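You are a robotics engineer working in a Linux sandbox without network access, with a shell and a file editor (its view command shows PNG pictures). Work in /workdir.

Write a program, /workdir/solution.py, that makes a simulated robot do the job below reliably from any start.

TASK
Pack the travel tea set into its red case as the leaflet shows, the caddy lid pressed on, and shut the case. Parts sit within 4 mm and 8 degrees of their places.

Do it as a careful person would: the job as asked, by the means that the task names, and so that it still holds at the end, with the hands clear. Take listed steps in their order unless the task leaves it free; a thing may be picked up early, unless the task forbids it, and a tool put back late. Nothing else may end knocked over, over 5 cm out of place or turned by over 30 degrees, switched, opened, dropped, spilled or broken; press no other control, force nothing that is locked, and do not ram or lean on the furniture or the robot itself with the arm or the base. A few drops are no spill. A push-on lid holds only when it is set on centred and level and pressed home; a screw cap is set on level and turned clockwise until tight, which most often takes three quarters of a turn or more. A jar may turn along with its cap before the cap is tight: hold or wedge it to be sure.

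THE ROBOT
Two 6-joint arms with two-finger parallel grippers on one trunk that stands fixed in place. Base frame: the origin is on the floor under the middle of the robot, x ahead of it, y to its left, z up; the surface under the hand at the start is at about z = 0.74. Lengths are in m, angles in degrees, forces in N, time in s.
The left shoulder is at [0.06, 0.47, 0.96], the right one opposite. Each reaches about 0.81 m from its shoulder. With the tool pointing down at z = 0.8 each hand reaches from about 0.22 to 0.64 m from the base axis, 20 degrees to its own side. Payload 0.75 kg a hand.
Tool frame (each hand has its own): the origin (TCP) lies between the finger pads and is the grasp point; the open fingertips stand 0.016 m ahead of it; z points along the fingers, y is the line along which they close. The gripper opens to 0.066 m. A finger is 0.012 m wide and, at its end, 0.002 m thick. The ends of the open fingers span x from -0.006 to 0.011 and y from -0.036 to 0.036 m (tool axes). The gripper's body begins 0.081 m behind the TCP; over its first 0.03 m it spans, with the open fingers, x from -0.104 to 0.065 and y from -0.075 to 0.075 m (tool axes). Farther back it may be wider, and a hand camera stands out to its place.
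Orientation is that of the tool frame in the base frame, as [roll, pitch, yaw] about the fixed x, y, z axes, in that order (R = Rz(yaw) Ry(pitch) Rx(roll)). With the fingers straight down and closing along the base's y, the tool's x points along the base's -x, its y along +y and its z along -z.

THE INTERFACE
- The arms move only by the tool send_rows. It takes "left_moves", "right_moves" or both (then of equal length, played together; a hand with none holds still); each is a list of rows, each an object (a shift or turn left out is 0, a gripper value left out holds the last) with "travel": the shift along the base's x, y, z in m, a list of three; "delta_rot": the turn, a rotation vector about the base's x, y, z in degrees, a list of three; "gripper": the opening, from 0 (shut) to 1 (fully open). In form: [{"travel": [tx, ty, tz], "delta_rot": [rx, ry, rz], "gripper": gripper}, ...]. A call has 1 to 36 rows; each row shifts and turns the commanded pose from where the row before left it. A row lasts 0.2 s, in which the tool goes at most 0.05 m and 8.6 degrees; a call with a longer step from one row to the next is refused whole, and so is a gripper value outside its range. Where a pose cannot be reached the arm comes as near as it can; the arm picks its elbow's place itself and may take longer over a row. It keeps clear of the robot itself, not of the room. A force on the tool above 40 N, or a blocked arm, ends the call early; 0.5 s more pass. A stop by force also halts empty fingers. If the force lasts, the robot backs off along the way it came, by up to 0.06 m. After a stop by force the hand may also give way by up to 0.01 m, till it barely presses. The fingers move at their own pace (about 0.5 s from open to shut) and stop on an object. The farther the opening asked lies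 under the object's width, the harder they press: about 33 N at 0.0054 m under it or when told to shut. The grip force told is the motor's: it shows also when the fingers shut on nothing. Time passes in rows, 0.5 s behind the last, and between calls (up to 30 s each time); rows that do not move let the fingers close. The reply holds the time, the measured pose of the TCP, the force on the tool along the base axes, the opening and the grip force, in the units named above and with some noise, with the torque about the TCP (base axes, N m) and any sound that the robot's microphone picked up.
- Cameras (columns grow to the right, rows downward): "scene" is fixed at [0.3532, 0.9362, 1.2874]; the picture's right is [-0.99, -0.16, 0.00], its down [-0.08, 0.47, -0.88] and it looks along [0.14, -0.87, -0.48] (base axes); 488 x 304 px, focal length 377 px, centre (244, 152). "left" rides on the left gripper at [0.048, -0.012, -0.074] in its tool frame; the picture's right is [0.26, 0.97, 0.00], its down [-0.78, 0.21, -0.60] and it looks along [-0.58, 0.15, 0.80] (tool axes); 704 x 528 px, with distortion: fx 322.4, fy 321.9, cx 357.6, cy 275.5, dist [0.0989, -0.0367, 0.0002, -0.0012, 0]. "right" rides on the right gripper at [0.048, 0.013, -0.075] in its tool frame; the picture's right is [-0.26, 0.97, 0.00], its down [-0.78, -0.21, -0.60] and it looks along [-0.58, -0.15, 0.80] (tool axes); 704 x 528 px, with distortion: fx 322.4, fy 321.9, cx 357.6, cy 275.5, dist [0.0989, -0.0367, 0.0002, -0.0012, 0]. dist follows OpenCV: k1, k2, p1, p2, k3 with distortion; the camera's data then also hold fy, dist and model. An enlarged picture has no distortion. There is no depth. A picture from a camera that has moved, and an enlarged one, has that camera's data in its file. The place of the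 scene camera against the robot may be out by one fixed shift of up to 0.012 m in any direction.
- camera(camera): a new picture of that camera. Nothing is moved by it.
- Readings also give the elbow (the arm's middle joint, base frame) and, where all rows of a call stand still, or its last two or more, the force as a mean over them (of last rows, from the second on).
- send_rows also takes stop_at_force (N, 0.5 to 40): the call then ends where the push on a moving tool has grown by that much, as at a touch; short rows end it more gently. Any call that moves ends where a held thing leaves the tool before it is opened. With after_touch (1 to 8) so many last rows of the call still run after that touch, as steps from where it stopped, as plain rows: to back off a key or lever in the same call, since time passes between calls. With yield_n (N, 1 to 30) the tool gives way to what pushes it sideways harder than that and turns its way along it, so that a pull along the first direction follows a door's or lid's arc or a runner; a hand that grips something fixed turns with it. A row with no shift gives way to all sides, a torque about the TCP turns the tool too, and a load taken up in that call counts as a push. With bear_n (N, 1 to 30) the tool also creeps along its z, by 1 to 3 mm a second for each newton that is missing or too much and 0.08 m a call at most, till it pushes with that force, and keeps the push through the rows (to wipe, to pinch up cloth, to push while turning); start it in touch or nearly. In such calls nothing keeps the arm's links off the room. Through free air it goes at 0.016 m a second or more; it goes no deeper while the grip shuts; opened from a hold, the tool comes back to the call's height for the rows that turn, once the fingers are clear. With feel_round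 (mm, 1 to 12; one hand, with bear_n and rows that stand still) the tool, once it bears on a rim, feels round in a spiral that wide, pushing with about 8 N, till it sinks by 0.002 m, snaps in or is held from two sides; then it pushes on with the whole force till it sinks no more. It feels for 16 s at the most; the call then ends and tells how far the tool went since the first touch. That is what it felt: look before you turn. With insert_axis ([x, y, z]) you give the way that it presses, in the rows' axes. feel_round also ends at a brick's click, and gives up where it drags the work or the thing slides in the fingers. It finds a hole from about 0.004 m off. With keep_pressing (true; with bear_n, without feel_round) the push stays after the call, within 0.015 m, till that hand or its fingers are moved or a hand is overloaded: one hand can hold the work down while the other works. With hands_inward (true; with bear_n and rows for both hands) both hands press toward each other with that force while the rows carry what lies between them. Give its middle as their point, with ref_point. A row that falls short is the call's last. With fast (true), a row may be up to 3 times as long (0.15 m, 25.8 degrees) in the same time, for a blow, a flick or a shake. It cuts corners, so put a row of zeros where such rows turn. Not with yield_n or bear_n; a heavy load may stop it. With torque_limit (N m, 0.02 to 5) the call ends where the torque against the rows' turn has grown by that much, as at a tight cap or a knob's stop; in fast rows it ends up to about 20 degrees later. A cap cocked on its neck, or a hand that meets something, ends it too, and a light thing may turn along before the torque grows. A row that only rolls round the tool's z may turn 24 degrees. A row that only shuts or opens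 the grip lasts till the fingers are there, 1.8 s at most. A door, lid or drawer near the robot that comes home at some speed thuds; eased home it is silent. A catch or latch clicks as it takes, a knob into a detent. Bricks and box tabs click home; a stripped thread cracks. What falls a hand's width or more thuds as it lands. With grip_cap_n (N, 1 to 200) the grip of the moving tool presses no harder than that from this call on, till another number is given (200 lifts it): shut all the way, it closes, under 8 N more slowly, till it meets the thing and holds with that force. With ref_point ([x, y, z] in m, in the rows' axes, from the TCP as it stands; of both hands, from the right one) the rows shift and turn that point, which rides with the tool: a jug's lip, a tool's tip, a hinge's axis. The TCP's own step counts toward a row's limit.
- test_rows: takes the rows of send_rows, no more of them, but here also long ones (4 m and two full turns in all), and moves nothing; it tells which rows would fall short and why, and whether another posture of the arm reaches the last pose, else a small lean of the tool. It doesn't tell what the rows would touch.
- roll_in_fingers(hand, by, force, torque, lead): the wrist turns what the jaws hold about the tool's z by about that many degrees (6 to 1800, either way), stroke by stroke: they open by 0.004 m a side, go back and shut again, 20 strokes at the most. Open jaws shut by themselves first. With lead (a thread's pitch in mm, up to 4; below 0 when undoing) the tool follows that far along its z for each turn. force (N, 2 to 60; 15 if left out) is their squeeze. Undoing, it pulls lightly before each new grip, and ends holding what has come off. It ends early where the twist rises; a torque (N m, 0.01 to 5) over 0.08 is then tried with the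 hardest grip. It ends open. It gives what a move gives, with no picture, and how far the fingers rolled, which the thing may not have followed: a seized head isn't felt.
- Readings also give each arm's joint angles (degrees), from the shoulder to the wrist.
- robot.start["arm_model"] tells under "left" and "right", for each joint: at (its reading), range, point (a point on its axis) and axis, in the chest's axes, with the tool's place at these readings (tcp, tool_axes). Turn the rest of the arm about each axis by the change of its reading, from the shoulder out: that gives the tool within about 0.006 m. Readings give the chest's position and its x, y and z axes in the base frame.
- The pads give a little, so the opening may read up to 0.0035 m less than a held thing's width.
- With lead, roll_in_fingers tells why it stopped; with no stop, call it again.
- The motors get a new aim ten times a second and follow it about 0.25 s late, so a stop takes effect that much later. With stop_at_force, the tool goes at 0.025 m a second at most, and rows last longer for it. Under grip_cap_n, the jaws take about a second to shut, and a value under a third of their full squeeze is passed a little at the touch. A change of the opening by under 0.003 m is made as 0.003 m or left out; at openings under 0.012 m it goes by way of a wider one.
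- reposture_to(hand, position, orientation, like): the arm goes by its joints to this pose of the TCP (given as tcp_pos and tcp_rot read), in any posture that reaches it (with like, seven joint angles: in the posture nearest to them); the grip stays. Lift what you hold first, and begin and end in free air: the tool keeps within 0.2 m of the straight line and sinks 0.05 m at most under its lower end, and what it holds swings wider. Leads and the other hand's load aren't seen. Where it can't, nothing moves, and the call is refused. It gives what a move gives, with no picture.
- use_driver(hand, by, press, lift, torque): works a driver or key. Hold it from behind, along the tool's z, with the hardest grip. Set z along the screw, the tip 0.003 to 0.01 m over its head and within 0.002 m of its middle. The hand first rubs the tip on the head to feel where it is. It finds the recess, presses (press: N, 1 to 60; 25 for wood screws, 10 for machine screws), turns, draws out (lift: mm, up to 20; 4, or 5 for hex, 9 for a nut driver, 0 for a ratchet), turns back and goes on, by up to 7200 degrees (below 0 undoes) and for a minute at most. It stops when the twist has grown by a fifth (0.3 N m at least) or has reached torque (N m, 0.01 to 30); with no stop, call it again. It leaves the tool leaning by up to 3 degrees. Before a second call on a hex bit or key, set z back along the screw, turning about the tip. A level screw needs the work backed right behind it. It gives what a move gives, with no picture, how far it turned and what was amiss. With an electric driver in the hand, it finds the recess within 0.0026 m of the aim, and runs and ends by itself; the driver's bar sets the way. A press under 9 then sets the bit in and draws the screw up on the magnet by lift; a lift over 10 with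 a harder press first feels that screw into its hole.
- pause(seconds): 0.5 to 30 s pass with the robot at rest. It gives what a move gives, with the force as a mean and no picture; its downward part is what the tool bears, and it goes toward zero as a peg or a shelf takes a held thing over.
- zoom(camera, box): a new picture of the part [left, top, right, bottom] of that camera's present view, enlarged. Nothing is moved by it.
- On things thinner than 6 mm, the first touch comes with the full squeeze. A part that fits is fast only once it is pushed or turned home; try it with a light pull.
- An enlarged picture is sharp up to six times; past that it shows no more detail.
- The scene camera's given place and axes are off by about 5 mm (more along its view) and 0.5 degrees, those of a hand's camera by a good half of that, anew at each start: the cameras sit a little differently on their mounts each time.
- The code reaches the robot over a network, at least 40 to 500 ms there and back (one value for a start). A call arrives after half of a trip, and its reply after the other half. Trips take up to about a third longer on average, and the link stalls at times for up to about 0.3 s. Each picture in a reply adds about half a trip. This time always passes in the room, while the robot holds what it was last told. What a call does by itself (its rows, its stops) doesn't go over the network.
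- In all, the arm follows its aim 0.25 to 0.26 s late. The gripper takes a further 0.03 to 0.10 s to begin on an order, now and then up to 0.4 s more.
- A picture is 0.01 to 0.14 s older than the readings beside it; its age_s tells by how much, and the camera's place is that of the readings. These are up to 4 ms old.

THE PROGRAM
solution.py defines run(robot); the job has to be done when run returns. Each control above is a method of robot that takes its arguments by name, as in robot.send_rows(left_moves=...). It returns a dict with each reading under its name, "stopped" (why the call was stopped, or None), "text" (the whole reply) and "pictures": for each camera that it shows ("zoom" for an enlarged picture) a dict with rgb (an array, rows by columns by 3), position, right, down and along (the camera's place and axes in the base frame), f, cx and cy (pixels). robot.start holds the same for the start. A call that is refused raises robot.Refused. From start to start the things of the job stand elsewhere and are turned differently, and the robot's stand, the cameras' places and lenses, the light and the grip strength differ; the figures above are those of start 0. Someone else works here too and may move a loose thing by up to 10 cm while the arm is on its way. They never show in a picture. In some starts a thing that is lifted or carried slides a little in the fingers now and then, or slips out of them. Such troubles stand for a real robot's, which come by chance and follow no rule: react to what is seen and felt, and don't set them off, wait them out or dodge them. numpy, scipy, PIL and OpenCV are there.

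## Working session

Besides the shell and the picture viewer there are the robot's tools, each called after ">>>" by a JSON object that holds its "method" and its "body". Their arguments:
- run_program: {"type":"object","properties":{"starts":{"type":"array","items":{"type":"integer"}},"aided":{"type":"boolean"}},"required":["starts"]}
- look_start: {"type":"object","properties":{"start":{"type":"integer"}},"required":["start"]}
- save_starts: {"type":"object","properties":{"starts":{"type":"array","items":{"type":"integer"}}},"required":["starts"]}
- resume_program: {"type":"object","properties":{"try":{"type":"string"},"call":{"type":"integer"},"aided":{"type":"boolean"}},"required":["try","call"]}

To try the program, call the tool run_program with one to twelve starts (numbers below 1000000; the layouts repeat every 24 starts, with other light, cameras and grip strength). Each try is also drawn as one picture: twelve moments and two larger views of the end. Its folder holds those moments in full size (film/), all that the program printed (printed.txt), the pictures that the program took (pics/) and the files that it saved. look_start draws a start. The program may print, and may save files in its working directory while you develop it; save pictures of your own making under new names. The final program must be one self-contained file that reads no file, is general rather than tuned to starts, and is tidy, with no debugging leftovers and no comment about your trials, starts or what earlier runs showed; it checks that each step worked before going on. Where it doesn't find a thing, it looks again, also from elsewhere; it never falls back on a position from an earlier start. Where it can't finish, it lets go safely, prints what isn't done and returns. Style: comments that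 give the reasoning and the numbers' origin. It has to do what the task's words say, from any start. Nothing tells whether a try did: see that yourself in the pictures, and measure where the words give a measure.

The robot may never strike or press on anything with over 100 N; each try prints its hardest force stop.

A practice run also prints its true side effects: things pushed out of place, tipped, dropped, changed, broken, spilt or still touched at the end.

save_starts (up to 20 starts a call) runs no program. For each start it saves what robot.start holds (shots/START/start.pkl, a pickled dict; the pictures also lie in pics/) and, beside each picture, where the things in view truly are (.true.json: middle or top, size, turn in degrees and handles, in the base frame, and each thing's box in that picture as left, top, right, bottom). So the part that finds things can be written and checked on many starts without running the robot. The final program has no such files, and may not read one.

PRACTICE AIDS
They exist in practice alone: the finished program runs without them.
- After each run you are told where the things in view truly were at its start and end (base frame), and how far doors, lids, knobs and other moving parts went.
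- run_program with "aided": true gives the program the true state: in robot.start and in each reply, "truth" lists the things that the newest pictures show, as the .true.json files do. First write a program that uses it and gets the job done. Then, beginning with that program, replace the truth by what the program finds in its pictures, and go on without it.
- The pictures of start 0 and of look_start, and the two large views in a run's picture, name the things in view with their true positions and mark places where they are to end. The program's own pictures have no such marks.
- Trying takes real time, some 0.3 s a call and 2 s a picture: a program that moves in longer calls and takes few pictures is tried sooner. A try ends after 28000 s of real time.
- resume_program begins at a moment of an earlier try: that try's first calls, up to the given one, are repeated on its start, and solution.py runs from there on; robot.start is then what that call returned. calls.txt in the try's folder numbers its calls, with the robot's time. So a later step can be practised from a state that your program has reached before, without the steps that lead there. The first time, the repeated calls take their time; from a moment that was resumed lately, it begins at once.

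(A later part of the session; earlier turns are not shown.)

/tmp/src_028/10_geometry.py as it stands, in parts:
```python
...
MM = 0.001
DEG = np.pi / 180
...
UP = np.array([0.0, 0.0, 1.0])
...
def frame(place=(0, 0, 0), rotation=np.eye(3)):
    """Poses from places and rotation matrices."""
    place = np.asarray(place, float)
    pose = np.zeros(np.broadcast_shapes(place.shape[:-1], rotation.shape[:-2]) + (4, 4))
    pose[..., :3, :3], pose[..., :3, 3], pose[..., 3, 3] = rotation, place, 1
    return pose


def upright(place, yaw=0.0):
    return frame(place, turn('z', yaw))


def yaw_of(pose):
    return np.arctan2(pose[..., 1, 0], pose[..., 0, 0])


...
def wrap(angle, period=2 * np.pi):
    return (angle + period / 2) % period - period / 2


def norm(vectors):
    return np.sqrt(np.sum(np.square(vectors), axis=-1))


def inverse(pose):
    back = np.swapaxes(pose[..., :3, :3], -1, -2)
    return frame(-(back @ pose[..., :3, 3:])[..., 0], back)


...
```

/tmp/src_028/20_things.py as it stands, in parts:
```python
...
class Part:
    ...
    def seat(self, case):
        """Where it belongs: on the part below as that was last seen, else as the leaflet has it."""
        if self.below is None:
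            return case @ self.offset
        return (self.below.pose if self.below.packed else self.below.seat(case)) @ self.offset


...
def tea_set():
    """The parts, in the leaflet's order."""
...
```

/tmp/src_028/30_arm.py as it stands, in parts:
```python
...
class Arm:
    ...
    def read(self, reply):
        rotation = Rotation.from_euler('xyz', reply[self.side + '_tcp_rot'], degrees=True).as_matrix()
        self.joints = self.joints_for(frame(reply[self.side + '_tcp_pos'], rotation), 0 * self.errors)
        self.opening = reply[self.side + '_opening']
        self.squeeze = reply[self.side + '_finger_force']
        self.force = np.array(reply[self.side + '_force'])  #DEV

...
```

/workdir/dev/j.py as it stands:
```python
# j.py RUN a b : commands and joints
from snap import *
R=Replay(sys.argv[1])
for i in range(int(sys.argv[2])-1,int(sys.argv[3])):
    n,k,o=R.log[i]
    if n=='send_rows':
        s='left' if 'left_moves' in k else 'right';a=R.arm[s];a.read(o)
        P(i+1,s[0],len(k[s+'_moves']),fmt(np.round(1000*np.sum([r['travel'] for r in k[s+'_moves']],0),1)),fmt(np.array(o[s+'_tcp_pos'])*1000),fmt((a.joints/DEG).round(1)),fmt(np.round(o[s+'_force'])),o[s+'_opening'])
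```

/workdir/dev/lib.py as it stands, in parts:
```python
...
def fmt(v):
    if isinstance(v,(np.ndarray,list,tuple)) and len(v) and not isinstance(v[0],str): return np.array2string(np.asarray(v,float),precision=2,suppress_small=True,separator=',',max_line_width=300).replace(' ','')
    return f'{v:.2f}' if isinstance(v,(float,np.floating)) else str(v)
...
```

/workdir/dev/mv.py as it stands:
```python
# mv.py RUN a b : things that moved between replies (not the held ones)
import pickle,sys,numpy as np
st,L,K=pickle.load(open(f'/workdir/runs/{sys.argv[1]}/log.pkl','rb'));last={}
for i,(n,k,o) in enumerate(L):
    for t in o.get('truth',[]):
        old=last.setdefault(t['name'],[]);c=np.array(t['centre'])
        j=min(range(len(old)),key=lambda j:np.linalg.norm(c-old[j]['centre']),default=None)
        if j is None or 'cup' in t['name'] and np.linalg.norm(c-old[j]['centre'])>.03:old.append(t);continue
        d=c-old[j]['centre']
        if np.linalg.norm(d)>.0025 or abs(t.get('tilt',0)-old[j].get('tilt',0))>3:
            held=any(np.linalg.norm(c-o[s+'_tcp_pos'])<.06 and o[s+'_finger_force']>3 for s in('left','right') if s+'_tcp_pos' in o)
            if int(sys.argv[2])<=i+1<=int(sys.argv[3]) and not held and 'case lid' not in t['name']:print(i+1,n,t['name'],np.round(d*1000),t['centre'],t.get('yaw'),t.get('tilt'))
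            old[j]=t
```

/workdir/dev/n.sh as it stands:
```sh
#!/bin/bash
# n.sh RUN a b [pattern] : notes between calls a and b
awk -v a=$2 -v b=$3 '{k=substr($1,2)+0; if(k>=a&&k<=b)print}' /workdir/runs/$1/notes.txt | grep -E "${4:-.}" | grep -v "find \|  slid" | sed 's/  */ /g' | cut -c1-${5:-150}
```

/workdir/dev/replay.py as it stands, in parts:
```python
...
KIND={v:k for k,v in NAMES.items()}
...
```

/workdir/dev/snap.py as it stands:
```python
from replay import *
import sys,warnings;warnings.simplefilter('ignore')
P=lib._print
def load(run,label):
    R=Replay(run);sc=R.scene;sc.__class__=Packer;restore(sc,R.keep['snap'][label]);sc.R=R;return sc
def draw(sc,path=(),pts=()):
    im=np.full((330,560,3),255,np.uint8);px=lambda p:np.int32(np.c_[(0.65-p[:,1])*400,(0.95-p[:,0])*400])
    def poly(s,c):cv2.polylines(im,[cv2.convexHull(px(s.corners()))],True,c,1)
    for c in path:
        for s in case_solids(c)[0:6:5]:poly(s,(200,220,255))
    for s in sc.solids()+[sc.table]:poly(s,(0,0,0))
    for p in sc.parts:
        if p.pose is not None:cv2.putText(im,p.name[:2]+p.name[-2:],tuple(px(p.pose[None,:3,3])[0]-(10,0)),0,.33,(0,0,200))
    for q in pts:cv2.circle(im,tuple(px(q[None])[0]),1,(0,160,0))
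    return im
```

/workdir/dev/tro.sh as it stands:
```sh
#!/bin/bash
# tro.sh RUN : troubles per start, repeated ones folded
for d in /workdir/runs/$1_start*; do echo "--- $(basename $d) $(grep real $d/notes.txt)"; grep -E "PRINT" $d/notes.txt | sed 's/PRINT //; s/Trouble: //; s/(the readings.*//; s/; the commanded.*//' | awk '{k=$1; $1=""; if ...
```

>>> {"method": "run_program", "body": {"starts": [27,39], "aided": true}}

```text
start 27: the program ran to its end; ended at 1467 s after 1006 calls; force stops 3, the hardest at 50 N; side effects: none; picture: runs/028_start27/film.png
truly, at the start (base frame, m): tea case middle [0.418, -0.01, 0.756], turned -83.0 degrees; clay teapot middle [0.318, -0.262, 0.769], turned 133.0 degrees; infuser basket middle [0.519, 0.233, 0.762], turned 35.0 degrees; teapot lid middle [0.43, -0.478, 0.752], turned -77.0 degrees; porcelain jug middle [0.287, 0.306, 0.774], turned -58.0 degrees; brass strainer middle [0.413, -0.287, 0.752], turned 9.0 degrees; small tea caddy middle [0.338, 0.21, 0.77], turned 151.0 degrees; caddy stopper middle [0.503, 0.495, 0.75], turned 53.0 degrees; small tea cup middle [0.381, 0.295, 0.758], turned -63.0 degrees; small tea cup middle [0.383, 0.444, 0.758], turned 40.0 degrees; small tea cup middle [0.547, -0.24, 0.758], turned 8.0 degrees; small tea cup middle [0.298, -0.41, 0.758], turned 46.0 degrees; bamboo tongs middle [0.585, 0.484, 0.748], turned 91.0 degrees; bamboo scoop middle [0.7, -0.268, 0.748], turned 127.0 degrees; caddy lid middle [0.486, -0.399, 0.756], turned -22.0 degrees; tea case lid middle [0.61, 0.012, 0.874], turned to 102.0 degrees (shut 0.0, open 102.0)
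truly, at the end (base frame, m): tea case middle [0.407, -0.01, 0.756], turned -85.0 degrees; clay teapot middle [0.449, 0.092, 0.783], turned -84.0 degrees; infuser basket middle [0.457, 0.094, 0.798], turned 10.0 degrees; teapot lid middle [0.458, 0.094, 0.826], turned 40.0 degrees; porcelain jug middle [0.46, 0.001, 0.787], turned -82.0 degrees; brass strainer middle [0.466, 0.0, 0.818], turned 72.0 degrees; small tea caddy middle [0.473, -0.088, 0.784], turned -21.0 degrees; small tea cup middle [0.339, 0.02, 0.772], turned -90.0 degrees; small tea cup middle [0.333, 0.091, 0.772], turned -13.0 degrees; small tea cup middle [0.346, -0.053, 0.772], turned 37.0 degrees; small tea cup middle [0.353, -0.124, 0.772], turned 80.0 degrees; bamboo tongs middle [0.398, 0.048, 0.771], turned -85.0 degrees; bamboo scoop middle [0.409, -0.1, 0.771], turned -85.0 degrees; caddy lid middle [0.473, -0.088, 0.818], turned 14.0 degrees
truly, parts that move: tea case lid turns from 0 (shut) to 102 (open) degrees: 102 at the start, -0 to 102 on the way, -0 at the end
The tea set is packed and the case is shut.

start 39: the program ran to its end; ended at 1602 s after 1031 calls; force stops 0; side effects: none; picture: runs/028_start39/film.png
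truly, at the start (base frame, m): tea case middle [0.504, -0.048, 0.756], turned 94.0 degrees; clay teapot middle [0.29, -0.391, 0.769], turned -92.0 degrees; infuser basket middle [0.576, 0.382, 0.762], turned -84.0 degrees; teapot lid middle [0.425, -0.318, 0.752], turned 167.0 degrees; porcelain jug middle [0.322, 0.373, 0.774], turned 149.0 degrees; brass strainer middle [0.587, -0.282, 0.752], turned 61.0 degrees; small tea caddy middle [0.412, 0.337, 0.77], turned 10.0 degrees; caddy stopper middle [0.484, 0.298, 0.75], turned 158.0 degrees; small tea cup middle [0.355, 0.219, 0.758], turned 151.0 degrees; small tea cup middle [0.501, 0.408, 0.758], turned 80.0 degrees; small tea cup middle [0.563, -0.391, 0.758], turned -30.0 degrees; bamboo tongs middle [0.604, 0.201, 0.748], turned 102.0 degrees; bamboo scoop middle [0.475, -0.479, 0.748], turned 82.0 degrees; caddy lid middle [0.275, -0.54, 0.756], turned 54.0 degrees; tea case lid middle [0.311, -0.063, 0.874], turned to 102.0 degrees (shut 0.0, open 102.0); leaflet middle [0.739, 0.335, 0.873], turned -90.0 degrees
truly, at the end (base frame, m): tea case middle [0.383, -0.037, 0.756], turned -102.0 degrees; clay teapot middle [0.454, 0.048, 0.783], turned -102.0 degrees; infuser basket middle [0.46, 0.046, 0.798], turned -130.0 degrees; teapot lid middle [0.459, 0.046, 0.826], turned 132.0 degrees; porcelain jug middle [0.436, -0.042, 0.787], turned -103.0 degrees; brass strainer middle [0.441, -0.042, 0.818], turned 19.0 degrees; small tea caddy middle [0.422, -0.133, 0.784], turned 140.0 degrees; small tea cup middle [0.328, 0.01, 0.772], turned 129.0 degrees; small tea cup middle [0.343, 0.083, 0.772], turned 34.0 degrees; small tea cup middle [0.313, -0.059, 0.772], turned 20.0 degrees; bamboo tongs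 middle [0.391, 0.019, 0.771], turned -102.0 degrees; bamboo scoop middle [0.359, -0.124, 0.771], turned 78.0 degrees; caddy lid middle [0.422, -0.133, 0.818], turned -4.0 degrees; tea case lid middle [0.381, -0.037, 0.829], turned to -0.0 degrees (shut 0.0, open 102.0)
truly, parts that move: tea case lid turns from 0 (shut) to 102 (open) degrees: 102 at the start, 0 to 102 on the way, -0 at the end
The tea set is packed and the case is shut.
```

```bash
cd /workdir/dev; cat > fin.py <<'E'
# fin.py RUN... : the last true pose of each part against its place (aided runs)
from snap import *
for f in [f for r in sys.argv[1:] for f in sorted(glob.glob(f'/workdir/runs/{r}_start*'))]:
    st,L,K=pickle.load(open(f+'/log.pkl','rb'));parts=tea_set();res={};case=None;lid=None
    for n,k,o in L:
        T=o.get('truth',[]);tc=[t for t in T if t['name']=='tea case']
        if tc:case=upright((*tc[0]['centre'][:2],.77),tc[0]['yaw']*DEG)
        if case is None:continue
        for t in T:
            if t['name'] not in KIND:continue
            c=upright(t['centre'],t['yaw']*DEG)@frame((0,{'clay teapot':.007,'porcelain jug':.005}.get(t['name'],0),0))
            p=min((p for p in parts if p.kind==KIND[t['name']]),key=lambda p:norm((p.seat(case)-c)[:2,3]))
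            off=inverse(p.seat(case))@c;d=norm(off[:3,3]-p.height/2*UP)/MM
            if d<25 or p.kind!='cup':res[p.name]=(d,np.hypot(t.get('tilt',0),wrap(yaw_of(off),p.period)/DEG if p.period else 0))
    a=max(res,key=lambda n:res[n][0]);b=max(res,key=lambda n:res[n][1]);N=open(f+'/notes.txt').read()
    P(f[14:17]+'_'+f[23:],len(res),'parts; worst %s %.1f mm, %s %.0f deg'%(a,res[a][0],b,res[b][1]),'calls',len(L),*re.findall(r'SOUND.*?(snap|click|thud|crack)',N),'takes',N.count('] plan '),'troubles',N.count('Trouble'))
E
python3 fin.py 026 028; ./tro.sh 028; grep -h "above [ts][oc]" ../runs/028_*/notes.txt
```

```text
026_16 14 parts; worst scoop 3.2 mm, teapot 5 deg calls 948 snap click takes 19 troubles 1
026_25 14 parts; worst teapot lid 3.4 mm, jug 1 deg calls 948 snap click takes 19 troubles 0
026_27 10 parts; worst stopper 589.6 mm, teapot 143 deg calls 158 takes 2 troubles 7
026_28 14 parts; worst strainer 8.7 mm, strainer 24 deg calls 787 snap click takes 16 troubles 1
026_29 14 parts; worst teapot lid 2.7 mm, teapot 2 deg calls 864 snap click takes 18 troubles 1
026_30 14 parts; worst tongs 2.3 mm, teapot 1 deg calls 876 snap click takes 16 troubles 1
026_31 14 parts; worst stopper 2.2 mm, scoop 1 deg calls 1007 snap click takes 19 troubles 1
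026_33 14 parts; worst teapot lid 2.3 mm, jug 4 deg calls 912 snap click takes 19 troubles 2
026_37 14 parts; worst teapot lid 2.4 mm, teapot 2 deg calls 973 snap click takes 20 troubles 3
026_38 14 parts; worst cup 2 2.2 mm, teapot 1 deg calls 1048 snap click takes 22 troubles 2
026_39 10 parts; worst jug 461.3 mm, jug 58 deg calls 525 takes 9 troubles 8
026_45 14 parts; worst basket 2.7 mm, teapot 1 deg calls 944 snap click takes 19 troubles 0
028_27 14 parts; worst teapot lid 2.5 mm, jug 3 deg calls 1006 snap click takes 19 troubles 3
028_39 14 parts; worst stopper 2.1 mm, jug 1 deg calls 1031 snap click takes 16 troubles 2
--- 028_start27 [1006] real 1506.91 cpu 125.81 
[472]  the jug is not where it was x1
[628]  the left arm: stopped in row 6 (left hand): the force on the tool passed its limit at 40 N x1
[630]  A view is left out: the left arm: stopped in row 3 (left hand): the force on the tool passed its limit at 50 N x1
[631]  A view is left out: the left arm: stopped in row 2 (left hand): the force on the tool passed its limit at 40 N x1
[976]  the handle is not in the fingers x1
[1004]  The tea set is packed and the case is shut. x1
--- 028_start39 [1031] real 1698.48 cpu 161.99 
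[275]  the teapot is not where it was x1
[655]  the caddy does not go into its seat x1
[1029]  The tea set is packed and the case is shut. x1
[120] above tongs 0.36 -0.52 -83.99 [-84.] 
[208] above scoop 1.14 179.95 95.48 [-85.] 
[268] above scoop 1.61 -177.90 97.62 [-82.] 
[323] above scoop 0.28 -178.70 96.41 [-84.] 
[215] above tongs 0.25 0.04 -100.80 [-101.] 
[273] above scoop 0.39 0.39 -100.66 [79.] 
```

```bash
cd /workdir/dev; ./n.sh 028_start27 600 642 "plan|=====|see|settle|explored|opening" 130; python3 j.py 028_start27 624 634; python3 mv.py 028_start27 600 645 | head -8
```

```text
[602] see held 134/153 [-0.,-0.,-0.,0.,0.1,-0.] 
[602] see case 26/26 [0.,0.5,0.1,-0.,-0.,-0.] 
[606] settle 3 [-0.51,-0.37,-4.02] 
[613] see held 134/154 [-0.1,0.,0.,0.,-0.7,-0.] 
[613] see case 26/26 [-0.,-0.2,0.,0.,0.,0.1] 
[617] settle 3 [-0.69,-2.61,1.72] 
[626] see held 136/154 [-0.2,-0.,0.1,0.2,-2.6,-0.1] 
[626] see case 27/27 [0.,-0.1,0.1,0.,0.,0.] 
[630] explored 35 4 
[633] see case 71/71 [-0.,0.2,0.1,-0.,0.,-0.2] 
[635] see held 137/155 [-0.9,-0.1,1.3,0.6,-4.5,-0.3] 
624 l 1 [0.,-0.5,-3.] [483.9,-77.6,820.3] [-48.9,-13.7,21.9,-14.6,52.9,21.3] [-5.,5.,2.] 0.0486
625 l 5 [-2.3,-0.1,16.2] [483.1,-76.8,832.1] [-49.,-14.6,21.3,-13.8,54.6,20.7] [-12.,12.,-2.] 0.0486
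627 l 5 [-1.8,-2.,0.1] [484.6,-82.5,853.4] [-49.4,-9.3,6.2,-11.8,64.7,18.] [-19.,23.,6.] 0.0486
628 l 6 [-2.2,2.3,-16.6] [482.9,-82.,853.2] [-49.4,-9.9,7.4,-12.2,64.6,18.8] [-10.,12.,1.] 0.0486
629 l 1 [1.1,-1.3,11.] [484.2,-84.2,869.6] [-49.4,-9.3,3.3,-12.1,66.8,18.4] [-9.,10.,4.] 0.0486
630 l 19 [-129.7,135.6,172.6] [472.7,-69.8,835.2] [-49.6,-10.7,10.8,-11.2,66.8,18.6] [-14.,16.,-0.] 0.0483
631 l 24 [-171.5,535.7,78.3] [458.1,-58.6,817.8] [-50.3,-17.6,27.5,-10.7,58.5,18.4] [-15.,17.,2.] 0.0483
632 l 19 [-59.3,98.7,201.9] [404.4,38.3,1015.] [-40.1,-33.,22.1,-33.6,101.8,-14.5] [13.,-11.,5.] 0.0483
634 l 27 [-101.4,177.8,-208.5] [298.2,219.4,814.3] [-31.8,-65.1,120.6,-51.4,34.1,110.9] [0.,0.,-2.] 0.0483
631 send_rows bamboo scoop [-5.  3. -1.] [0.414, -0.098, 0.771] -85.0 1
632 send_rows porcelain jug [-2.  3. -1.] [0.464, 0.003, 0.787] -87.0 0
632 send_rows brass strainer [-2.  2.  0.] [0.469, 0.004, 0.818] 70.0 0
```

```bash
cd /workdir/dev; cat > t85.py <<'E'
# per seating: elbow angle against attempts
from snap import *
import collections
E=collections.defaultdict(list)
for f in [f for r in sys.argv[1:] for f in sorted(glob.glob(f'/workdir/runs/{r}_start*'))]:
    st,L,K=pickle.load(open(f+'/log.pkl','rb'));F=K['fits'];n=0;parts=tea_set()
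    for k,(c,label,pts,pose,hits,share) in enumerate(F[:-1]):
        if label=='held' and F[k+1][:2]==(c,'case'):
            a=next(a for a in K['snap'][c]['arms'] if a['held'] is not None);part=parts[a['held']]
            nxt=next((j for j in range(k+2,len(F)-1) if F[j][1] in('held',part.name)),None)
            if nxt is None:continue
            n+=1
            if n==1:j0=a['joints']/DEG
            if F[nxt][1]!='held' or F[nxt+1][:2]!=(F[nxt][0],'case'):
                E[(part.play<=1.5*MM,int(min(j0[2],60)//5*5))].append(part.name[:2]+str(n) if n>1 else '.');n=0
for k in sorted(E):P(k,len(E[k]),' '.join(x for x in E[k] if x!='.'))
E
python3 t85.py 025 026 028; python3 - <<'E'
from snap import *
st,L,K=pickle.load(open('/workdir/runs/028_start27/log.pkl','rb'))
for c in (601,612,625):
    a=K['snap'][c]['arms'][1];P(c,fmt(a['joints']/DEG),fmt(a['aim']/DEG),fmt(a['trim']/DEG))
P([np.round(np.array(r['travel'])*1000,1) for r in L[626][1]['left_moves']]);P(L[626][2]['text'][:300])
E
```

```text
(False, 20) 3 ju2 ju4
(False, 25) 8 ju2
(False, 30) 23 te2 te3 te3 te3 te3 ju3 st2 st2
(False, 35) 17 ju2 cu3
(False, 40) 25 ju2 te2 ba2 st2
(False, 45) 11 ju3 cu2
(False, 50) 5 st3
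(False, 55) 6 
(False, 60) 76 ba2
(True, 15) 4 to2 ca10
(True, 20) 4 ca3 ca4
(True, 25) 11 st2 st4 te2 ca2
(True, 30) 22 to2 te2 to2 ca3 st2 st2 st2 te3 te2
(True, 35) 16 te2 te2 te2 to3 to2
(True, 40) 15 ca6 to2 to4 to2 te2 to3
(True, 45) 7 ca2
(True, 50) 6 ca2 ca2
(True, 55) 9 ca5
(True, 60) 69 to4 to7 ca2 ca2
601 [-49.11,-15.02,22.17,-14.41,53.42,20.64] [-49.19,-16.83,21.64,-14.29,53.41,20.55] [-0.06,-0.37,0.19,0.16,-0.4,-0.14]
612 [-48.98,-15.27,22.42,-14.19,53.53,20.88] [-48.93,-16.9,21.81,-14.16,53.31,20.8] [0.08,-0.41,0.51,0.08,-0.84,-0.08]
625 [-49.,-14.86,21.64,-13.92,54.3,20.76] [-48.99,-15.53,19.72,-13.85,54.96,20.47] [0.05,0.53,-0.84,-0.02,0.07,-0.21]
[array([-2. , -0.6, -9.8]), array([-1.3, -0.9, -0.4]), array([0., 0., 0.]), array([0., 0., 0.]), array([ 1.5, -0.6, 10.3])]
clock: 919.9
left_tcp_pos: [0.4846, -0.0825, 0.8534]
left_tcp_rot: [-176.7, 30.4, 115.8]
left_force: [-19.3, 22.6, 6.5]
left_torque: [-0.14, -0.19, 0.03]
left_opening: 0.0486
left_finger_force: 28.6
left_joint angles: [49.4, 68.8, 0.0, 18.9, 11.8, 64.0, -18.2]
left_elbow: [0.2559, 0.2407, 1.0131]
ri
```

```bash
cd /workdir/dev; ./n.sh 028_start27 130 323 "plan|see scoop|see held|low|see case" 120 | grep -v "low [0-9]* .*,[12][0-9]\.[0-9] " | cut -c1-118 | head -42; ./n.sh 028_start27 965 982 "lid|PRINT" 150
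```

```text
[131] see scoop 90/99 [0.2,-0.1,-0.4,0.,0.,-0.1] 
[134] see held 62/65 [0.7,0.4,0.4,-0.4,-0.3,-0.5] 
[136] see held 60/65 [0.,0.,0.3,-0.1,0.3,-0.] 
[143] low 7 0.5,-0.6,9.5 1.9,-0.3,9.9 2.7,-0.2,9.1 2.1,-0.5,7.0 1.7,-0.2,3.5 1.1,-0.5,0.6 0.2,0.3,-0.8 
[146] low 4 0.2,0.3,4.2 0.0,0.1,3.6 0.2,0.1,3.2 0.4,0.5,2.9 
[151] see scoop 93/100 [-0.1,0.6,-0.2,0.,0.,0.3] 
[151] plan scoop right cost=0.19 direct=0.19 grip=[0.,10.,0.] via=None
[153] see scoop 109/129 [0.,-0.2,-0.3,-0.,0.,0.1] 
[161] see scoop 115/129 [0.2,0.4,0.,-0.,-0.,-0.] 
[164] see held 94/112 [-0.1,0.2,-0.4,0.7,-0.2,-0.3] 
[166] see held 93/110 [-0.5,0.,-2.1,-0.1,-0.5,-0.] 
[166] see case 102/106 [0.6,-0.2,-0.4,-0.,0.,0.] 
[173] low 6 1.5,-1.4,4.6 1.4,-0.5,4.5 2.5,0.3,4.2 2.3,0.6,2.8 1.0,-0.1,0.7 0.9,-0.1,-0.3 
[177] low 5 0.9,-0.1,5.2 0.6,0.5,4.9 0.4,0.3,3.5 0.2,-0.1,2.1 -0.5,-0.5,-0.5 
[199] low 23 0.6,4.5,2.1 0.5,4.4,2.1 0.5,4.4,2.1 0.5,4.6,2.0 0.5,4.5,2.0 0.4,4.5,2.0 0.3,4.3,2.1 
[204] see case 163/175 [-1.2,-4.4,-0.1,0.,0.,-1.] 
[208] see scoop 218/308 [1.2,2.3,0.,0.,-0.,179.9] 
[208] see scoop 267/307 [1.,4.,0.5,-0.5,-10.7,179.7] 
[208] plan scoop right cost=0.32 direct=0.32 grip=[0.,10.,0.] via=None
[210] see scoop 94/106 [0.4,2.2,0.,-0.,-0.,179.8] 
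[218] see scoop 57/106 [-1.2,-0.7,-0.,-0.,-0.,179.9] 
[218] see scoop 85/106 [0.6,5.2,6.,0.5,-44.,174.2] 
[221] see held 98/113 [1.,-0.,3.3,2.,0.9,-0.4] 
[223] see held 104/110 [0.,-0.2,0.1,1.6,-0.,-0.3] 
[223] see case 95/99 [0.2,0.2,0.2,-0.,0.1,-0.] 
[229] low 6 1.3,0.6,5.5 2.4,1.6,5.1 2.0,1.7,3.8 0.0,0.3,0.6 0.1,0.3,0.4 0.4,0.5,0.3 
[236] low 8 0.6,0.4,4.8 0.6,0.4,4.2 0.9,0.6,3.9 0.6,0.3,3.1 0.6,0.4,2.1 0.6,0.1,1.1 0.4,-0.0,0.1 
[259] low 24 0.8,5.1,1.5 0.8,5.0,1.4 0.8,4.5,1.6 0.8,4.4,1.5 0.8,4.4,1.6 0.8,4.3,1.5 0.5,3.9,1.6 
[264] see case 141/150 [0.1,0.,0.1,-0.,0.,0.] 
[268] see scoop 199/311 [-1.,1.1,0.1,-0.,0.,-178.8] 
[268] see scoop 263/312 [-1.3,1.2,3.4,-6.4,3.2,-177.8] 
[268] plan scoop right cost=0.34 direct=0.34 grip=[0.,5.,0.] via=None
[270] see scoop 64/106 [-0.4,1.2,0.,0.,0.,-178.7] 
[270] see scoop 86/106 [-0.9,0.5,3.4,-6.,-0.1,-177.8] 
[278] see scoop 49/106 [-0.8,0.4,0.,0.,0.,-177.6] 
[278] see scoop 85/106 [-1.3,0.6,3.5,-6.5,0.2,-177.8] 
[281] see held 86/105 [1.1,0.3,-0.3,0.,-0.7,0.6] 
[283] see held 97/106 [-0.1,0.2,-0.6,-0.5,0.8,0.3] 
[283] see case 111/115 [0.4,-0.2,-0.2,-0.,0.,-0.] 
[290] low 7 0.1,1.1,6.2 1.1,1.9,6.0 -0.0,0.9,3.3 -0.7,0.4,0.9 0.1,0.2,0.8 -0.1,0.1,0.6 0.4,0.1,0.3 
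[295] low 6 0.4,0.1,5.8 0.5,0.2,5.7 0.8,0.8,5.1 0.8,0.6,3.7 1.0,0.9,2.2 -0.4,-0.7,0.3 
[314] low 20 -0.4,2.2,0.9 -0.3,2.2,0.9 -0.2,2.2,0.9 -0.3,2.2,1.0 -0.2,2.3,1.0 -0.2,2.3,1.0 -0.3,2.0,1.1 
[965] lid 72.00 [1.17,1.13,-3.46] [4.6,10.8,-2.2] 7.00 
[966] lid 66.00 [-0.87,0.78,-4.96] [3.2,4.3,-4.2] 6.70 
[967] lid 60.00 [1.3,0.45,-5.37] [4.6,5.1,-5.9] 6.70 
[968] lid 54.00 [3.21,-0.31,-4.71] [7.,10.5,-5.5] 6.50 
[969] lid 48.00 [3.75,-0.53,-4.16] [7.7,15.4,-1.8] 6.50 
[970] lid 42.00 [3.06,-2.84,-2.14] [0.7,-5.3,-6.7] 6.50 
[971] lid 36.00 [7.08,-2.58,2.02] [2.9,2.3,-0.6] 6.50 
[972] lid 30.00 [6.7,-2.96,2.37] [0.7,-7.8,-2.1] 6.50 
[973] lid 24.00 [4.59,-1.74,1.03] [1.7,-2.5,-2.1] 6.50 
[974] lid 18.00 [3.51,-1.06,0.23] [0.8,-4.8,-3.2] 6.50 
[975] lid 12.00 [3.14,-1.04,1.52] [-0.9,-5.5,-2.6] 6.20 
[976] lid 6.00 [1.95,0.34,0.97] [-0.2,-0.2,-1.4] 5.90 
[976] PRINT Trouble: the handle is not in the fingers 
```

```bash
cd /workdir && wc -l src/*.py && cat src/70_planning.py
```

```text
   189 src/10_geometry.py
   197 src/20_things.py
   271 src/30_arm.py
   264 src/40_vision.py
   139 src/50_finding.py
   382 src/60_scene.py
   352 src/70_planning.py
   177 src/80_watching.py
   397 src/90_packing.py
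  2368 total


# ---------------------------------------------------------------- choosing grips

HOVER = 22 * MM                             # how far above a thing the hand stops to look


@functools.cache
def grips_for(part):
    """Tool poses, in the part's frame, in which it can be held, and how awkward each is."""
    tilts = np.arange(-45, 56, 5) * DEG
    if part.is_bar:
        # Past 25 degrees of lean, the far finger would pass over the tongs.
        leans = span(40 if part.kind == 'scoop' else 25, 5) * DEG
        ways = grid(np.arange(0, part.period - DEG, np.pi), tilts, leans, span(0.4, 0.4) * part.radius)
    elif part.spout is not None:
        ways = grid(np.r_[span(60, 7.5) - 90, span(60, 7.5) + 90] * DEG, tilts, (0,), (0,))
    else:
        ways = grid((0,), tilts, (0,), (0,))
    heading, tilt, lean, along = ways.T
    # Fingers that lean take the scoop by its near wall, which leans the same way.
    aside = -11.5 * MM * np.sign(lean) * (np.abs(lean) > 7 * DEG) * (part.kind == 'scoop')
    # On a bar's flat side the lower end of a tilted fingertip counts, not its middle.
    places = np.c_[along, aside, part.grip_z + part.is_bar * 4 * MM * np.abs(np.sin(tilt))]
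    grips = frame(places, tool_rotation(heading, tilt, lean)) @ frame(-PAD)
    # With a little tilt the camera sees both the foot of the part and what is under it.
    # A thin knob, though, would swing into line with the fingers.
    best_tilt = 10 * DEG if part.is_bar or part.width > 0.02 else 0
    # The picture ends 43 mm from the fingers; only with both ends in it can a bar be placed lengthwise.
    unseen = np.maximum(part.radius + np.cos(heading) * along - 43 * MM, 0)
    awkward = ((1 + part.is_tight) * ((tilt - best_tilt) / (30 * DEG)) ** 2
               + np.abs(lean) / (10 * DEG) + np.abs(along) / 0.08 + np.minimum(unseen / 0.02, 1.3))
    if part.spout is not None:              # the fingers have to pass it on their way down
        fingers = np.concatenate([finger_corners(part.width, side, np.arange(0, 50, 4)) for side in (-1, 1)])
        passing = carry(grips, fingers)[:, None] + grid((0,), (0,), np.arange(0, 0.03, 0.005))[:, None]
        clear = part.solids(np.eye(4))[-1].distance(passing).min((1, 2)) > 4 * MM
        grips, awkward = grips[clear], awkward[clear]
    return grips, awkward


def width_in(part, grip):
    """How wide the part is where that grip takes it: off its middle, that is its 3 mm wall."""
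    return 3 * MM if abs(carry(grip, PAD[None])[0, 1]) > 6 * MM else part.width


def settled(part, grips):
    """The grips as they are once the part is lifted: it rolls until it lies flat against the fingers."""
    lean = np.arcsin(grips[:, 2, 1])
    roll = np.clip(lean, -7 * DEG, 7 * DEG) * (part.kind == 'scoop') - lean     # the slant of the scoop's wall
    rotations = Rotation.from_rotvec(np.cross(grips[:, :3, 1], UP) * (roll / np.cos(lean))[:, None]).as_matrix()
    return frame(carry(grips, PAD[None])[:, 0], rotations @ grips[:, :3, :3]) @ frame(-PAD)


def opening_for(width):
    return min(width + 13 * MM, FULL_OPEN)


def clear_of(part, tools):
    """From a grip, the tool pose with the fingertips just above the part."""
    return shifted(tools, (part.height - part.grip_z + 9 * MM) * UP)


def backed_off(part, tools):
    """From a grip, the tool pose from which to look at the part: back along the camera's line of sight."""
    return clear_of(part, tools) @ frame(HOVER * np.array([0.44, 0, -0.9]))


class Planner(Scene):
    """Chooses which hand takes a part and how, and where to set it down for another grip."""

    def cramp(self, arm, stations, solids, opening, spare=1.0):
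        """How cramped the arm is over some stations (stations x choices x pose); infinite if it can't be there.

        A plan is made with something to spare, as the move itself will come out a little different.
        """
        leeway = arm.leeway(stations).min(0)
        cramp = np.full(len(leeway), np.inf)
        near = leeway > (4 * spare - 3) * DEG
        if near.any():
            room = np.min([arm.clearance(tools[near], solids, opening) for tools in stations], 0)
            twist = np.abs(arm.joints_for(stations[0][near])[:, 5])
            cramp[near] = np.where(room < spare * 3 * MM, np.inf, 3 * np.maximum(1 - room / (12 * MM), 0) ** 2
                                   + 2 * np.maximum(1 - leeway[near] / (15 * DEG), 0) ** 2 + 0.15 * twist)
        return cramp

    def strain(self, arm, part, pose, grips, spare=1.0):
        """For each grip, how cramped it is with the part at that pose.

        The part may be turned in any way that leaves it looking the same; the best turns are returned too.
        """
        turns = upright((0, 0, 0), np.arange(0, 359 * DEG, part.period or 10 * DEG))
        tools = (pose @ turns @ grips[:, None]).reshape(-1, 4, 4)
        stations = np.array([tools, shifted(tools, (part.depth + HOVER) * UP), backed_off(part, tools)])
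        supports = self.supports(part, pose)
        strain = self.cramp(arm, stations, self.solids([part] + supports), opening_for(part.width), spare)
        if supports:                        # they only leave room for fingers that don't lean
            strain[np.abs(tools[:, 2, 1]) > np.sin(10 * DEG)] = np.inf
        strain = strain.reshape(len(grips), -1)
        return strain.min(1), turns[strain.argmin(1)]

    def at_seat(self, part, pose):
        return norm((pose - part.seat(self.case))[:2, 3]) < 0.02

    def supports(self, part, pose):
        """What a part at that pose stands in or on, other than the table."""
        if part.below is not None and self.at_seat(part, pose):
            return [part.below] + self.supports(part.below, pose)
        return ['tray'] * int(pose[2, 3] > TABLE + 9 * MM)

    def grips_at(self, part, pose, usable=slice(None)):
        """For each arm and each of the part's grips, what it costs at that pose."""
        grips, awkward = grips_for(part)
        costs = np.full((2, len(grips)), np.inf)
        costs[:, usable] = [self.strain(arm, part, pose, grips[usable])[0] for arm in self.arms]
        return costs + awkward

    def seating(self, part):
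        """The same at the part's seat. Past 45 degrees of tilt the camera sees that edge on."""
        grips = grips_for(part)[0]
        grazing = grips[:, 2, 0] < -np.sin(47 * DEG)
        return (self.grips_at(part, part.seat(self.case), np.abs(grips[:, 2, 1]) < 0.01)
                + np.where(grazing, np.inf if part.play < MM else 0.5, 0))

    def retaking(self, arm, part, pose, costs):
        """About the least that it costs to take a part from a pose, if its grips have these costs besides."""
        order = np.argsort(costs)[:np.isfinite(costs).sum()]
        for some in (order[:25], order[::3]) if part.period else (order[:3], order):
            least = np.min(costs[some] + self.strain(arm, part, pose, grips_for(part)[0][some])[0])
            if np.isfinite(least):
                break
        return least

    def stopover(self, part, arm, grips, costs, onward):
        """The best free place on the table for a part that is brought in one of these grips.

        onward tells what each arm and grip cost for the step after.
        Returns the whole cost, the grip's number and the part's pose there.
        """
        takers = np.flatnonzero(np.isfinite(onward).any(1))
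        best = (np.inf, 0, None)
        if len(takers) == 0:
            return best
        places = grid(np.arange(0.22, 0.72, 0.01), span(0.62, 0.01), [TABLE + 0.01] * (4 if part.period else 1))
        poses = upright(places - 0.01 * UP, self.random.uniform(-np.pi, np.pi, len(places)))
        # The part lies within its half width of these points.
        core = carry(poses, grid(np.unique(span(1, 0.5) * (part.radius - part.half_width)),
                                 (0, -0.015)[:1 + (part.spout is not None)], (0.01, 0.05)))
        room = np.min([solid.distance(core) for solid in self.solids(without=[part])]
                      + [5 * MM - self.table.distance(core)], (0, 2)) - part.half_width
        ranges = np.array([norm((places - who.shoulder)[:, :2]) for who in self.arms])
        # Beyond 0.56 m from a shoulder the hand has to tilt more and more.
        stretch = np.maximum(ranges - 0.56, 0) / 0.1
        hassle = 2 * np.maximum(1 - room / 0.04, 0) + norm(places - part.pose[:3, 3]) + norm(
            places - part.seat(self.case)[:3, 3])
        promise = hassle + stretch[self.arms.index(arm)] ** 2 + stretch[takers].min(0) ** 2
        promise += self.random.uniform(0, 1.5, len(places)) + np.where(room > 12 * MM, 0, np.inf)
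        for tried, k in enumerate(np.argsort(promise)[:min(np.isfinite(promise).sum(), 500)]):
            if tried > (150 if part.period else 40) and np.isfinite(best[0]):
                break
            pose = poses[k]
            there = costs + self.strain(arm, part, pose, grips)[0] + hassle[k]
            if there.min() + onward.min() < best[0]:
                away = min(self.retaking(self.arms[t], part, pose, onward[t]) for t in takers)
                best = min(best, (there.min() + away, there.argmin(), pose), key=lambda plan: plan[0])
        return best

    def plan(self, part, keep_off=None):
        """The arm and the grip with which to take a part, and a stopover's pose if it needs one.

        With keep_off, the part is only to be set aside, out of the way of these solids.
        """
        grips, awkward = grips_for(part)
        taking = self.grips_at(part, part.pose)
        onward = np.array([awkward, awkward]) if keep_off else self.seating(part)
        direct = taking + onward - awkward + (np.inf if keep_off else 0)
        plans = [(costs.min(), arm, costs.argmin(), None) for arm, costs in zip(self.arms, direct)]
        for arm, costs in zip(self.arms, taking):
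            if costs.min() + 2 < direct.min():          # a second grip counts as 2
                some = np.argsort(costs)[:min(np.isfinite(costs).sum(), 40 if part.period else 12)]
                with self.supposing(more=keep_off or ()):
                    cost, k, pose = self.stopover(part, arm, settled(part, grips[some]), costs[some], onward)
                plans.append((cost + 2, arm, some[k], pose))
        cost, arm, k, stopover = min(plans, key=lambda plan: plan[0])
        if not np.isfinite(cost):
            raise Trouble(f'neither hand can move the {part.name} from where it is')
        self.noted = dict(cost=cost, direct=direct.min(), grip=Rotation.from_matrix(grips[k][:3, :3] @ DOWN).as_euler('ZYX', degrees=True) * [1, -1, 1], via=None if stopover is None else stopover[:2, 3])  #DEV
        return arm, self.strain(arm, part, part.pose, grips[k:k + 1])[1][0] @ grips[k], stopover

    def alone(self, part):
        """For planning: the scene with no other part on the table."""
        return self.supposing(gone=[other for other in self.loose_parts() if other is not part])

    def plan_clearing(self, part, keep_off=None):
        """For a part that others hinder: the one to set aside first, and the plan for that."""
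        with self.alone(part):
            arm, grip, stopover = self.plan(part, keep_off)
        spots = [carry(part.pose @ grip, -0.04 * UP[None])[0]] + ([] if stopover is None else [stopover[:3, 3]])
        needed = [Solid(frame(spot), (0.12, 0.12, 0.12), True) for spot in spots]
        tight = spots[-1 if np.isfinite(self.grips_at(part, part.pose).min()) else 0]
        for other in sorted(self.loose_parts(), key=lambda other: norm(other.pose[:2, 3] - tight[:2]))[:4]:
            if other is not part:
                with contextlib.suppress(Trouble):
                    return other, *self.plan(other, needed + (keep_off or []))
        raise Trouble(f'no room can be made for moving the {part.name}')

    def plan_push(self, places, without):
        """The arm and the tool pose with which shut fingers bear on one of the places, and their point that does."""
        number, heading, tilt = grid(range(len(places)), np.arange(0, 360, 15) * DEG, np.arange(0, 50, 5) * DEG).T
        tips = PAD + np.outer(tilt > 0, (5 * MM, 0, 0))         # tilted, the fingertips touch with their lower end
        tools = frame(places[number.astype(int)], tool_rotation(heading, tilt)) @ frame(-tips)
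        stations = np.array([tools, shifted(tools, HOVER * UP)])
        costs = np.array([self.cramp(arm, stations, self.solids(without), 0) + (tilt / (20 * DEG)) ** 2
                          + (arm is not self.busy) for arm in self.arms])
        who, k = np.unravel_index(costs.argmin(), costs.shape)
        if not np.isfinite(costs[who, k]):
            raise Trouble('neither hand can press there')
        return self.arms[who], tools[k], tips[k]

    # -- the case's lid

    def handle_grips(self, angle, ways):
        """Tool poses round the handle's bar. A way is the dip about the bar, the tilt along it, and the roll."""
        dip, tilt, roll = ways.T
        rotations = turn('x', -dip - np.pi / 2) @ turn('y', tilt) @ turn('z', roll)
        return lid_pose(self.case, angle) @ frame(HANDLE, rotations) @ frame((-PAD[0], 0, -4 * MM))

    def plan_lid(self, count=18):
        """The cost of shutting the lid by its handle, the arm, and the lid's angles with the hand's way at each.

        The round bar turns freely in the fingers, so the hand may take another slant at each angle.
        """
        ways = grid(span(80, 5), span(40, 10), (0, 180)) * DEG
        angles = np.linspace(self.lid_angle, 0, count)
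        change = np.sum(((ways[:, None] - ways) * [1, 2, 100]) ** 2, -1) / max(angles[0] - angles[1], DEG) ** 2
        plans = []
        for arm in self.arms:
            total, before = np.zeros(len(ways)), []
            for angle in angles:
                tools = self.handle_grips(angle, ways)
                stations = [tools] + [tools @ frame((0, 0, -0.03))] * int(angle in angles[[0, -1]])
                with self.supposing(lid_angle=angle, gone=self.parts):
                    cramp = self.cramp(arm, np.array(stations), self.solids(['handle', 'lost']), 16 * MM)
                before.append(np.argmin(total + 0.2 * change, 1))
                total = np.min(total + 0.2 * change, 1) + cramp
            chosen = [total.argmin()]
            for earlier in before[:0:-1]:
                chosen.insert(0, earlier[chosen[0]])
            plans.append((total.min() / count, arm, np.c_[angles, ways[chosen]]))
        return min(plans, key=lambda plan: plan[0])

    # -- where the case has to stand

    def can_take(self, part):
        """Whether a hand gets at a part with some ease, once the others are out of the way."""
        with self.alone(part):
            return self.grips_at(part, part.pose).min() < 9

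    def can_pack(self, part):
        """Whether the hands can bring a part to its seat, once those before it are in theirs."""
        earlier = [other for other in self.loose_parts() if self.parts.index(other) < self.parts.index(part)]
        with self.alone(part), contextlib.suppress(Trouble):
            for other in earlier:
                other.pose = other.seat(self.case)
            return self.seating(part).min() < 4 and bool(self.plan(part))
        return False

    def is_workable(self):
        """Whether the hands can pack each loose part and shut the lid; those by the lid are the likeliest to fail."""
        parts = sorted(self.loose_parts(), key=lambda part: norm((part.pose - lid_pose(self.case, 0))[:3, 3]))
        return all(map(self.can_take, parts)) and self.plan_lid(6)[0] < 3 and all(map(self.can_pack, parts))

    def handovers(self, case):
        """Roughly how many parts would have to change hands; an arm works up to 0.68 m from its shoulder."""
        return sum(min(max(norm((pose[:3, 3] - arm.shoulder)[:2]) for pose in (part.pose, part.seat(case)))
                       for arm in self.arms) > 0.68 for part in self.loose_parts())

    def slide_to(self, goal, swing):
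        """Poses of the case as it is slid to the goal: straight there, then turned by swing on the spot."""
        middle = frame((0, 46 * MM, 0))     # of what the tray and the open lid cover together
        start, end = self.case @ middle, goal @ middle
        there = frame(end[:3, 3], start[:3, :3])
        turns = upright((0, 0, 0), np.linspace(0, swing, int(abs(swing) / (4 * DEG)) + 2)[1:])
        return np.r_[straight(start, there, 12 * MM), there @ turns] @ inverse(middle)

    def obstacles(self, path, movable):
        """Those of the movable parts that the case would come near on that path, or None if it meets anything else."""
        def gaps(points):
            local = carry(inverse(np.r_[[self.case], path]), points)
            return np.min([solid.distance(local).min(1) for solid in case_solids(np.eye(4), self.lid_angle)], 0)

        corners = carry(path, np.concatenate([solid.corners() for solid in case_solids(np.eye(4), self.lid_angle)]))
        if (min(solid.distance(corners).min() for solid in self.body + self.fixtures + walls_round(self.table)) < 0.015
                or self.table.distance(path[:, :3, 3]).max() > -0.09):
            return None
        near = [(part, gaps(part.corners(part.pose))) for part in self.loose_parts()]
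        # A part that is close already does no harm if the case draws away from it.
        if any(gap.min() < min(10 * MM, gap[0] - MM) for part, gap in near if part not in movable):
            return None
        return [part for part, gap in near if part in movable
                and (gap.min() < min(25 * MM, gap[0] - 2 * MM) or gap[3:].min(initial=1) < 12 * MM)]

    def plan_case(self):
        """The easiest slide after which the case faces the robot and all can be reached.

        Returns its goal and swing, and the parts that have to be set aside first.
        """
        options, movable = [], [part for part in self.loose_parts() if self.can_take(part)]
        for x, y, yaw in grid(np.arange(0.36, 0.49, 0.02), span(0.24, 0.02), np.array([-100, -90, -80]) * DEG):
            goal, short = upright((x, y, self.case[2, 3]), yaw), wrap(yaw - yaw_of(self.case))
            if self.table.distance(case_solids(goal)[0].corners()).max() > -0.01:
                continue
            for swing in [short] + [short - np.sign(short) * 2 * np.pi] * int(abs(short) > 2):
                path = self.slide_to(goal, swing)
                parts = self.obstacles(path, movable)
                if parts is not None:       # setting a part aside is as much work as 20 steps of the slide
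                    options.append((len(path) + 20 * (len(parts) + self.handovers(goal)), goal, swing, parts))
        for _, goal, swing, parts in sorted(options, key=lambda option: option[0]):
            with self.supposing(case=goal, gone=parts):
                if self.is_workable():
                    note('case to', goal[:2, 3], yaw_of(goal) / DEG, swing / DEG, *[part.name for part in parts])  #DEV
                    return goal, swing, parts
        raise Trouble('there is no place for the case at which all can be reached')

    def plan_stroke(self, path):
        """The arm and the grip that take the case furthest along a path, its width, and how many steps that is."""
        # The foam can be pinched between two holes, or with the wall: x, y, heading, width.
        pinches = np.array([(x, -100.8, 0, 24.5) for x in (-108, -36, 36, 108)]
                           + [(x, -64.5, 90, 24) for x in (-145, -72, 0, 72, 145)]
                           + [(-142, 57.7, 90, 32), (-51.6, 57.7, 90, 36), (40, 57.7, 90, 37), (134, 57.7, 90, 48)])
        number, flip, tilt, lean = grid(range(len(pinches)), (0, 180), span(45, 15), span(15, 15)).T
        x, y, heading, width = pinches[number.astype(int)].T
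        grips = frame(np.c_[x, y, 0 * x - 9] * MM,
                      tool_rotation((heading + flip) * DEG, tilt * DEG, lean * DEG)) @ frame(-PAD)
        plans = []
        for arm in self.arms:
            cramps = []
            for case in [self.case, *path]:
                with self.supposing(case=case):
                    stations = np.array([case @ grips, shifted(case @ grips, 0.04 * UP)])
                    cramps.append(self.cramp(arm, stations, self.solids(['tray']), 0.045))
            worst = np.maximum.accumulate(cramps)
            steps = np.sum(worst < 2.5, 0) - 1
            # Far from the middle, the pinch has more twist to bear.
            costs = (worst[steps, np.arange(len(grips))] + (tilt / 30) ** 2 + np.abs(lean) / 3
                     + np.hypot(x, y - 30) / 50 - steps)
            k = costs.argmin()
            plans.append((costs[k], arm, grips[k], width[k] * MM, steps[k]))
        _, arm, grip, width, steps = min(plans, key=lambda plan: plan[0])
        if steps < 1:
            raise Trouble('neither hand can slide the case')
        note('stroke', arm.side, carry(grip, PAD[None])[0] / MM, tilt_of(grip @ frame((0, 0, 0), DOWN)) / DEG, steps, 'of', len(path))  #DEV
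        return arm, grip, width, steps
```

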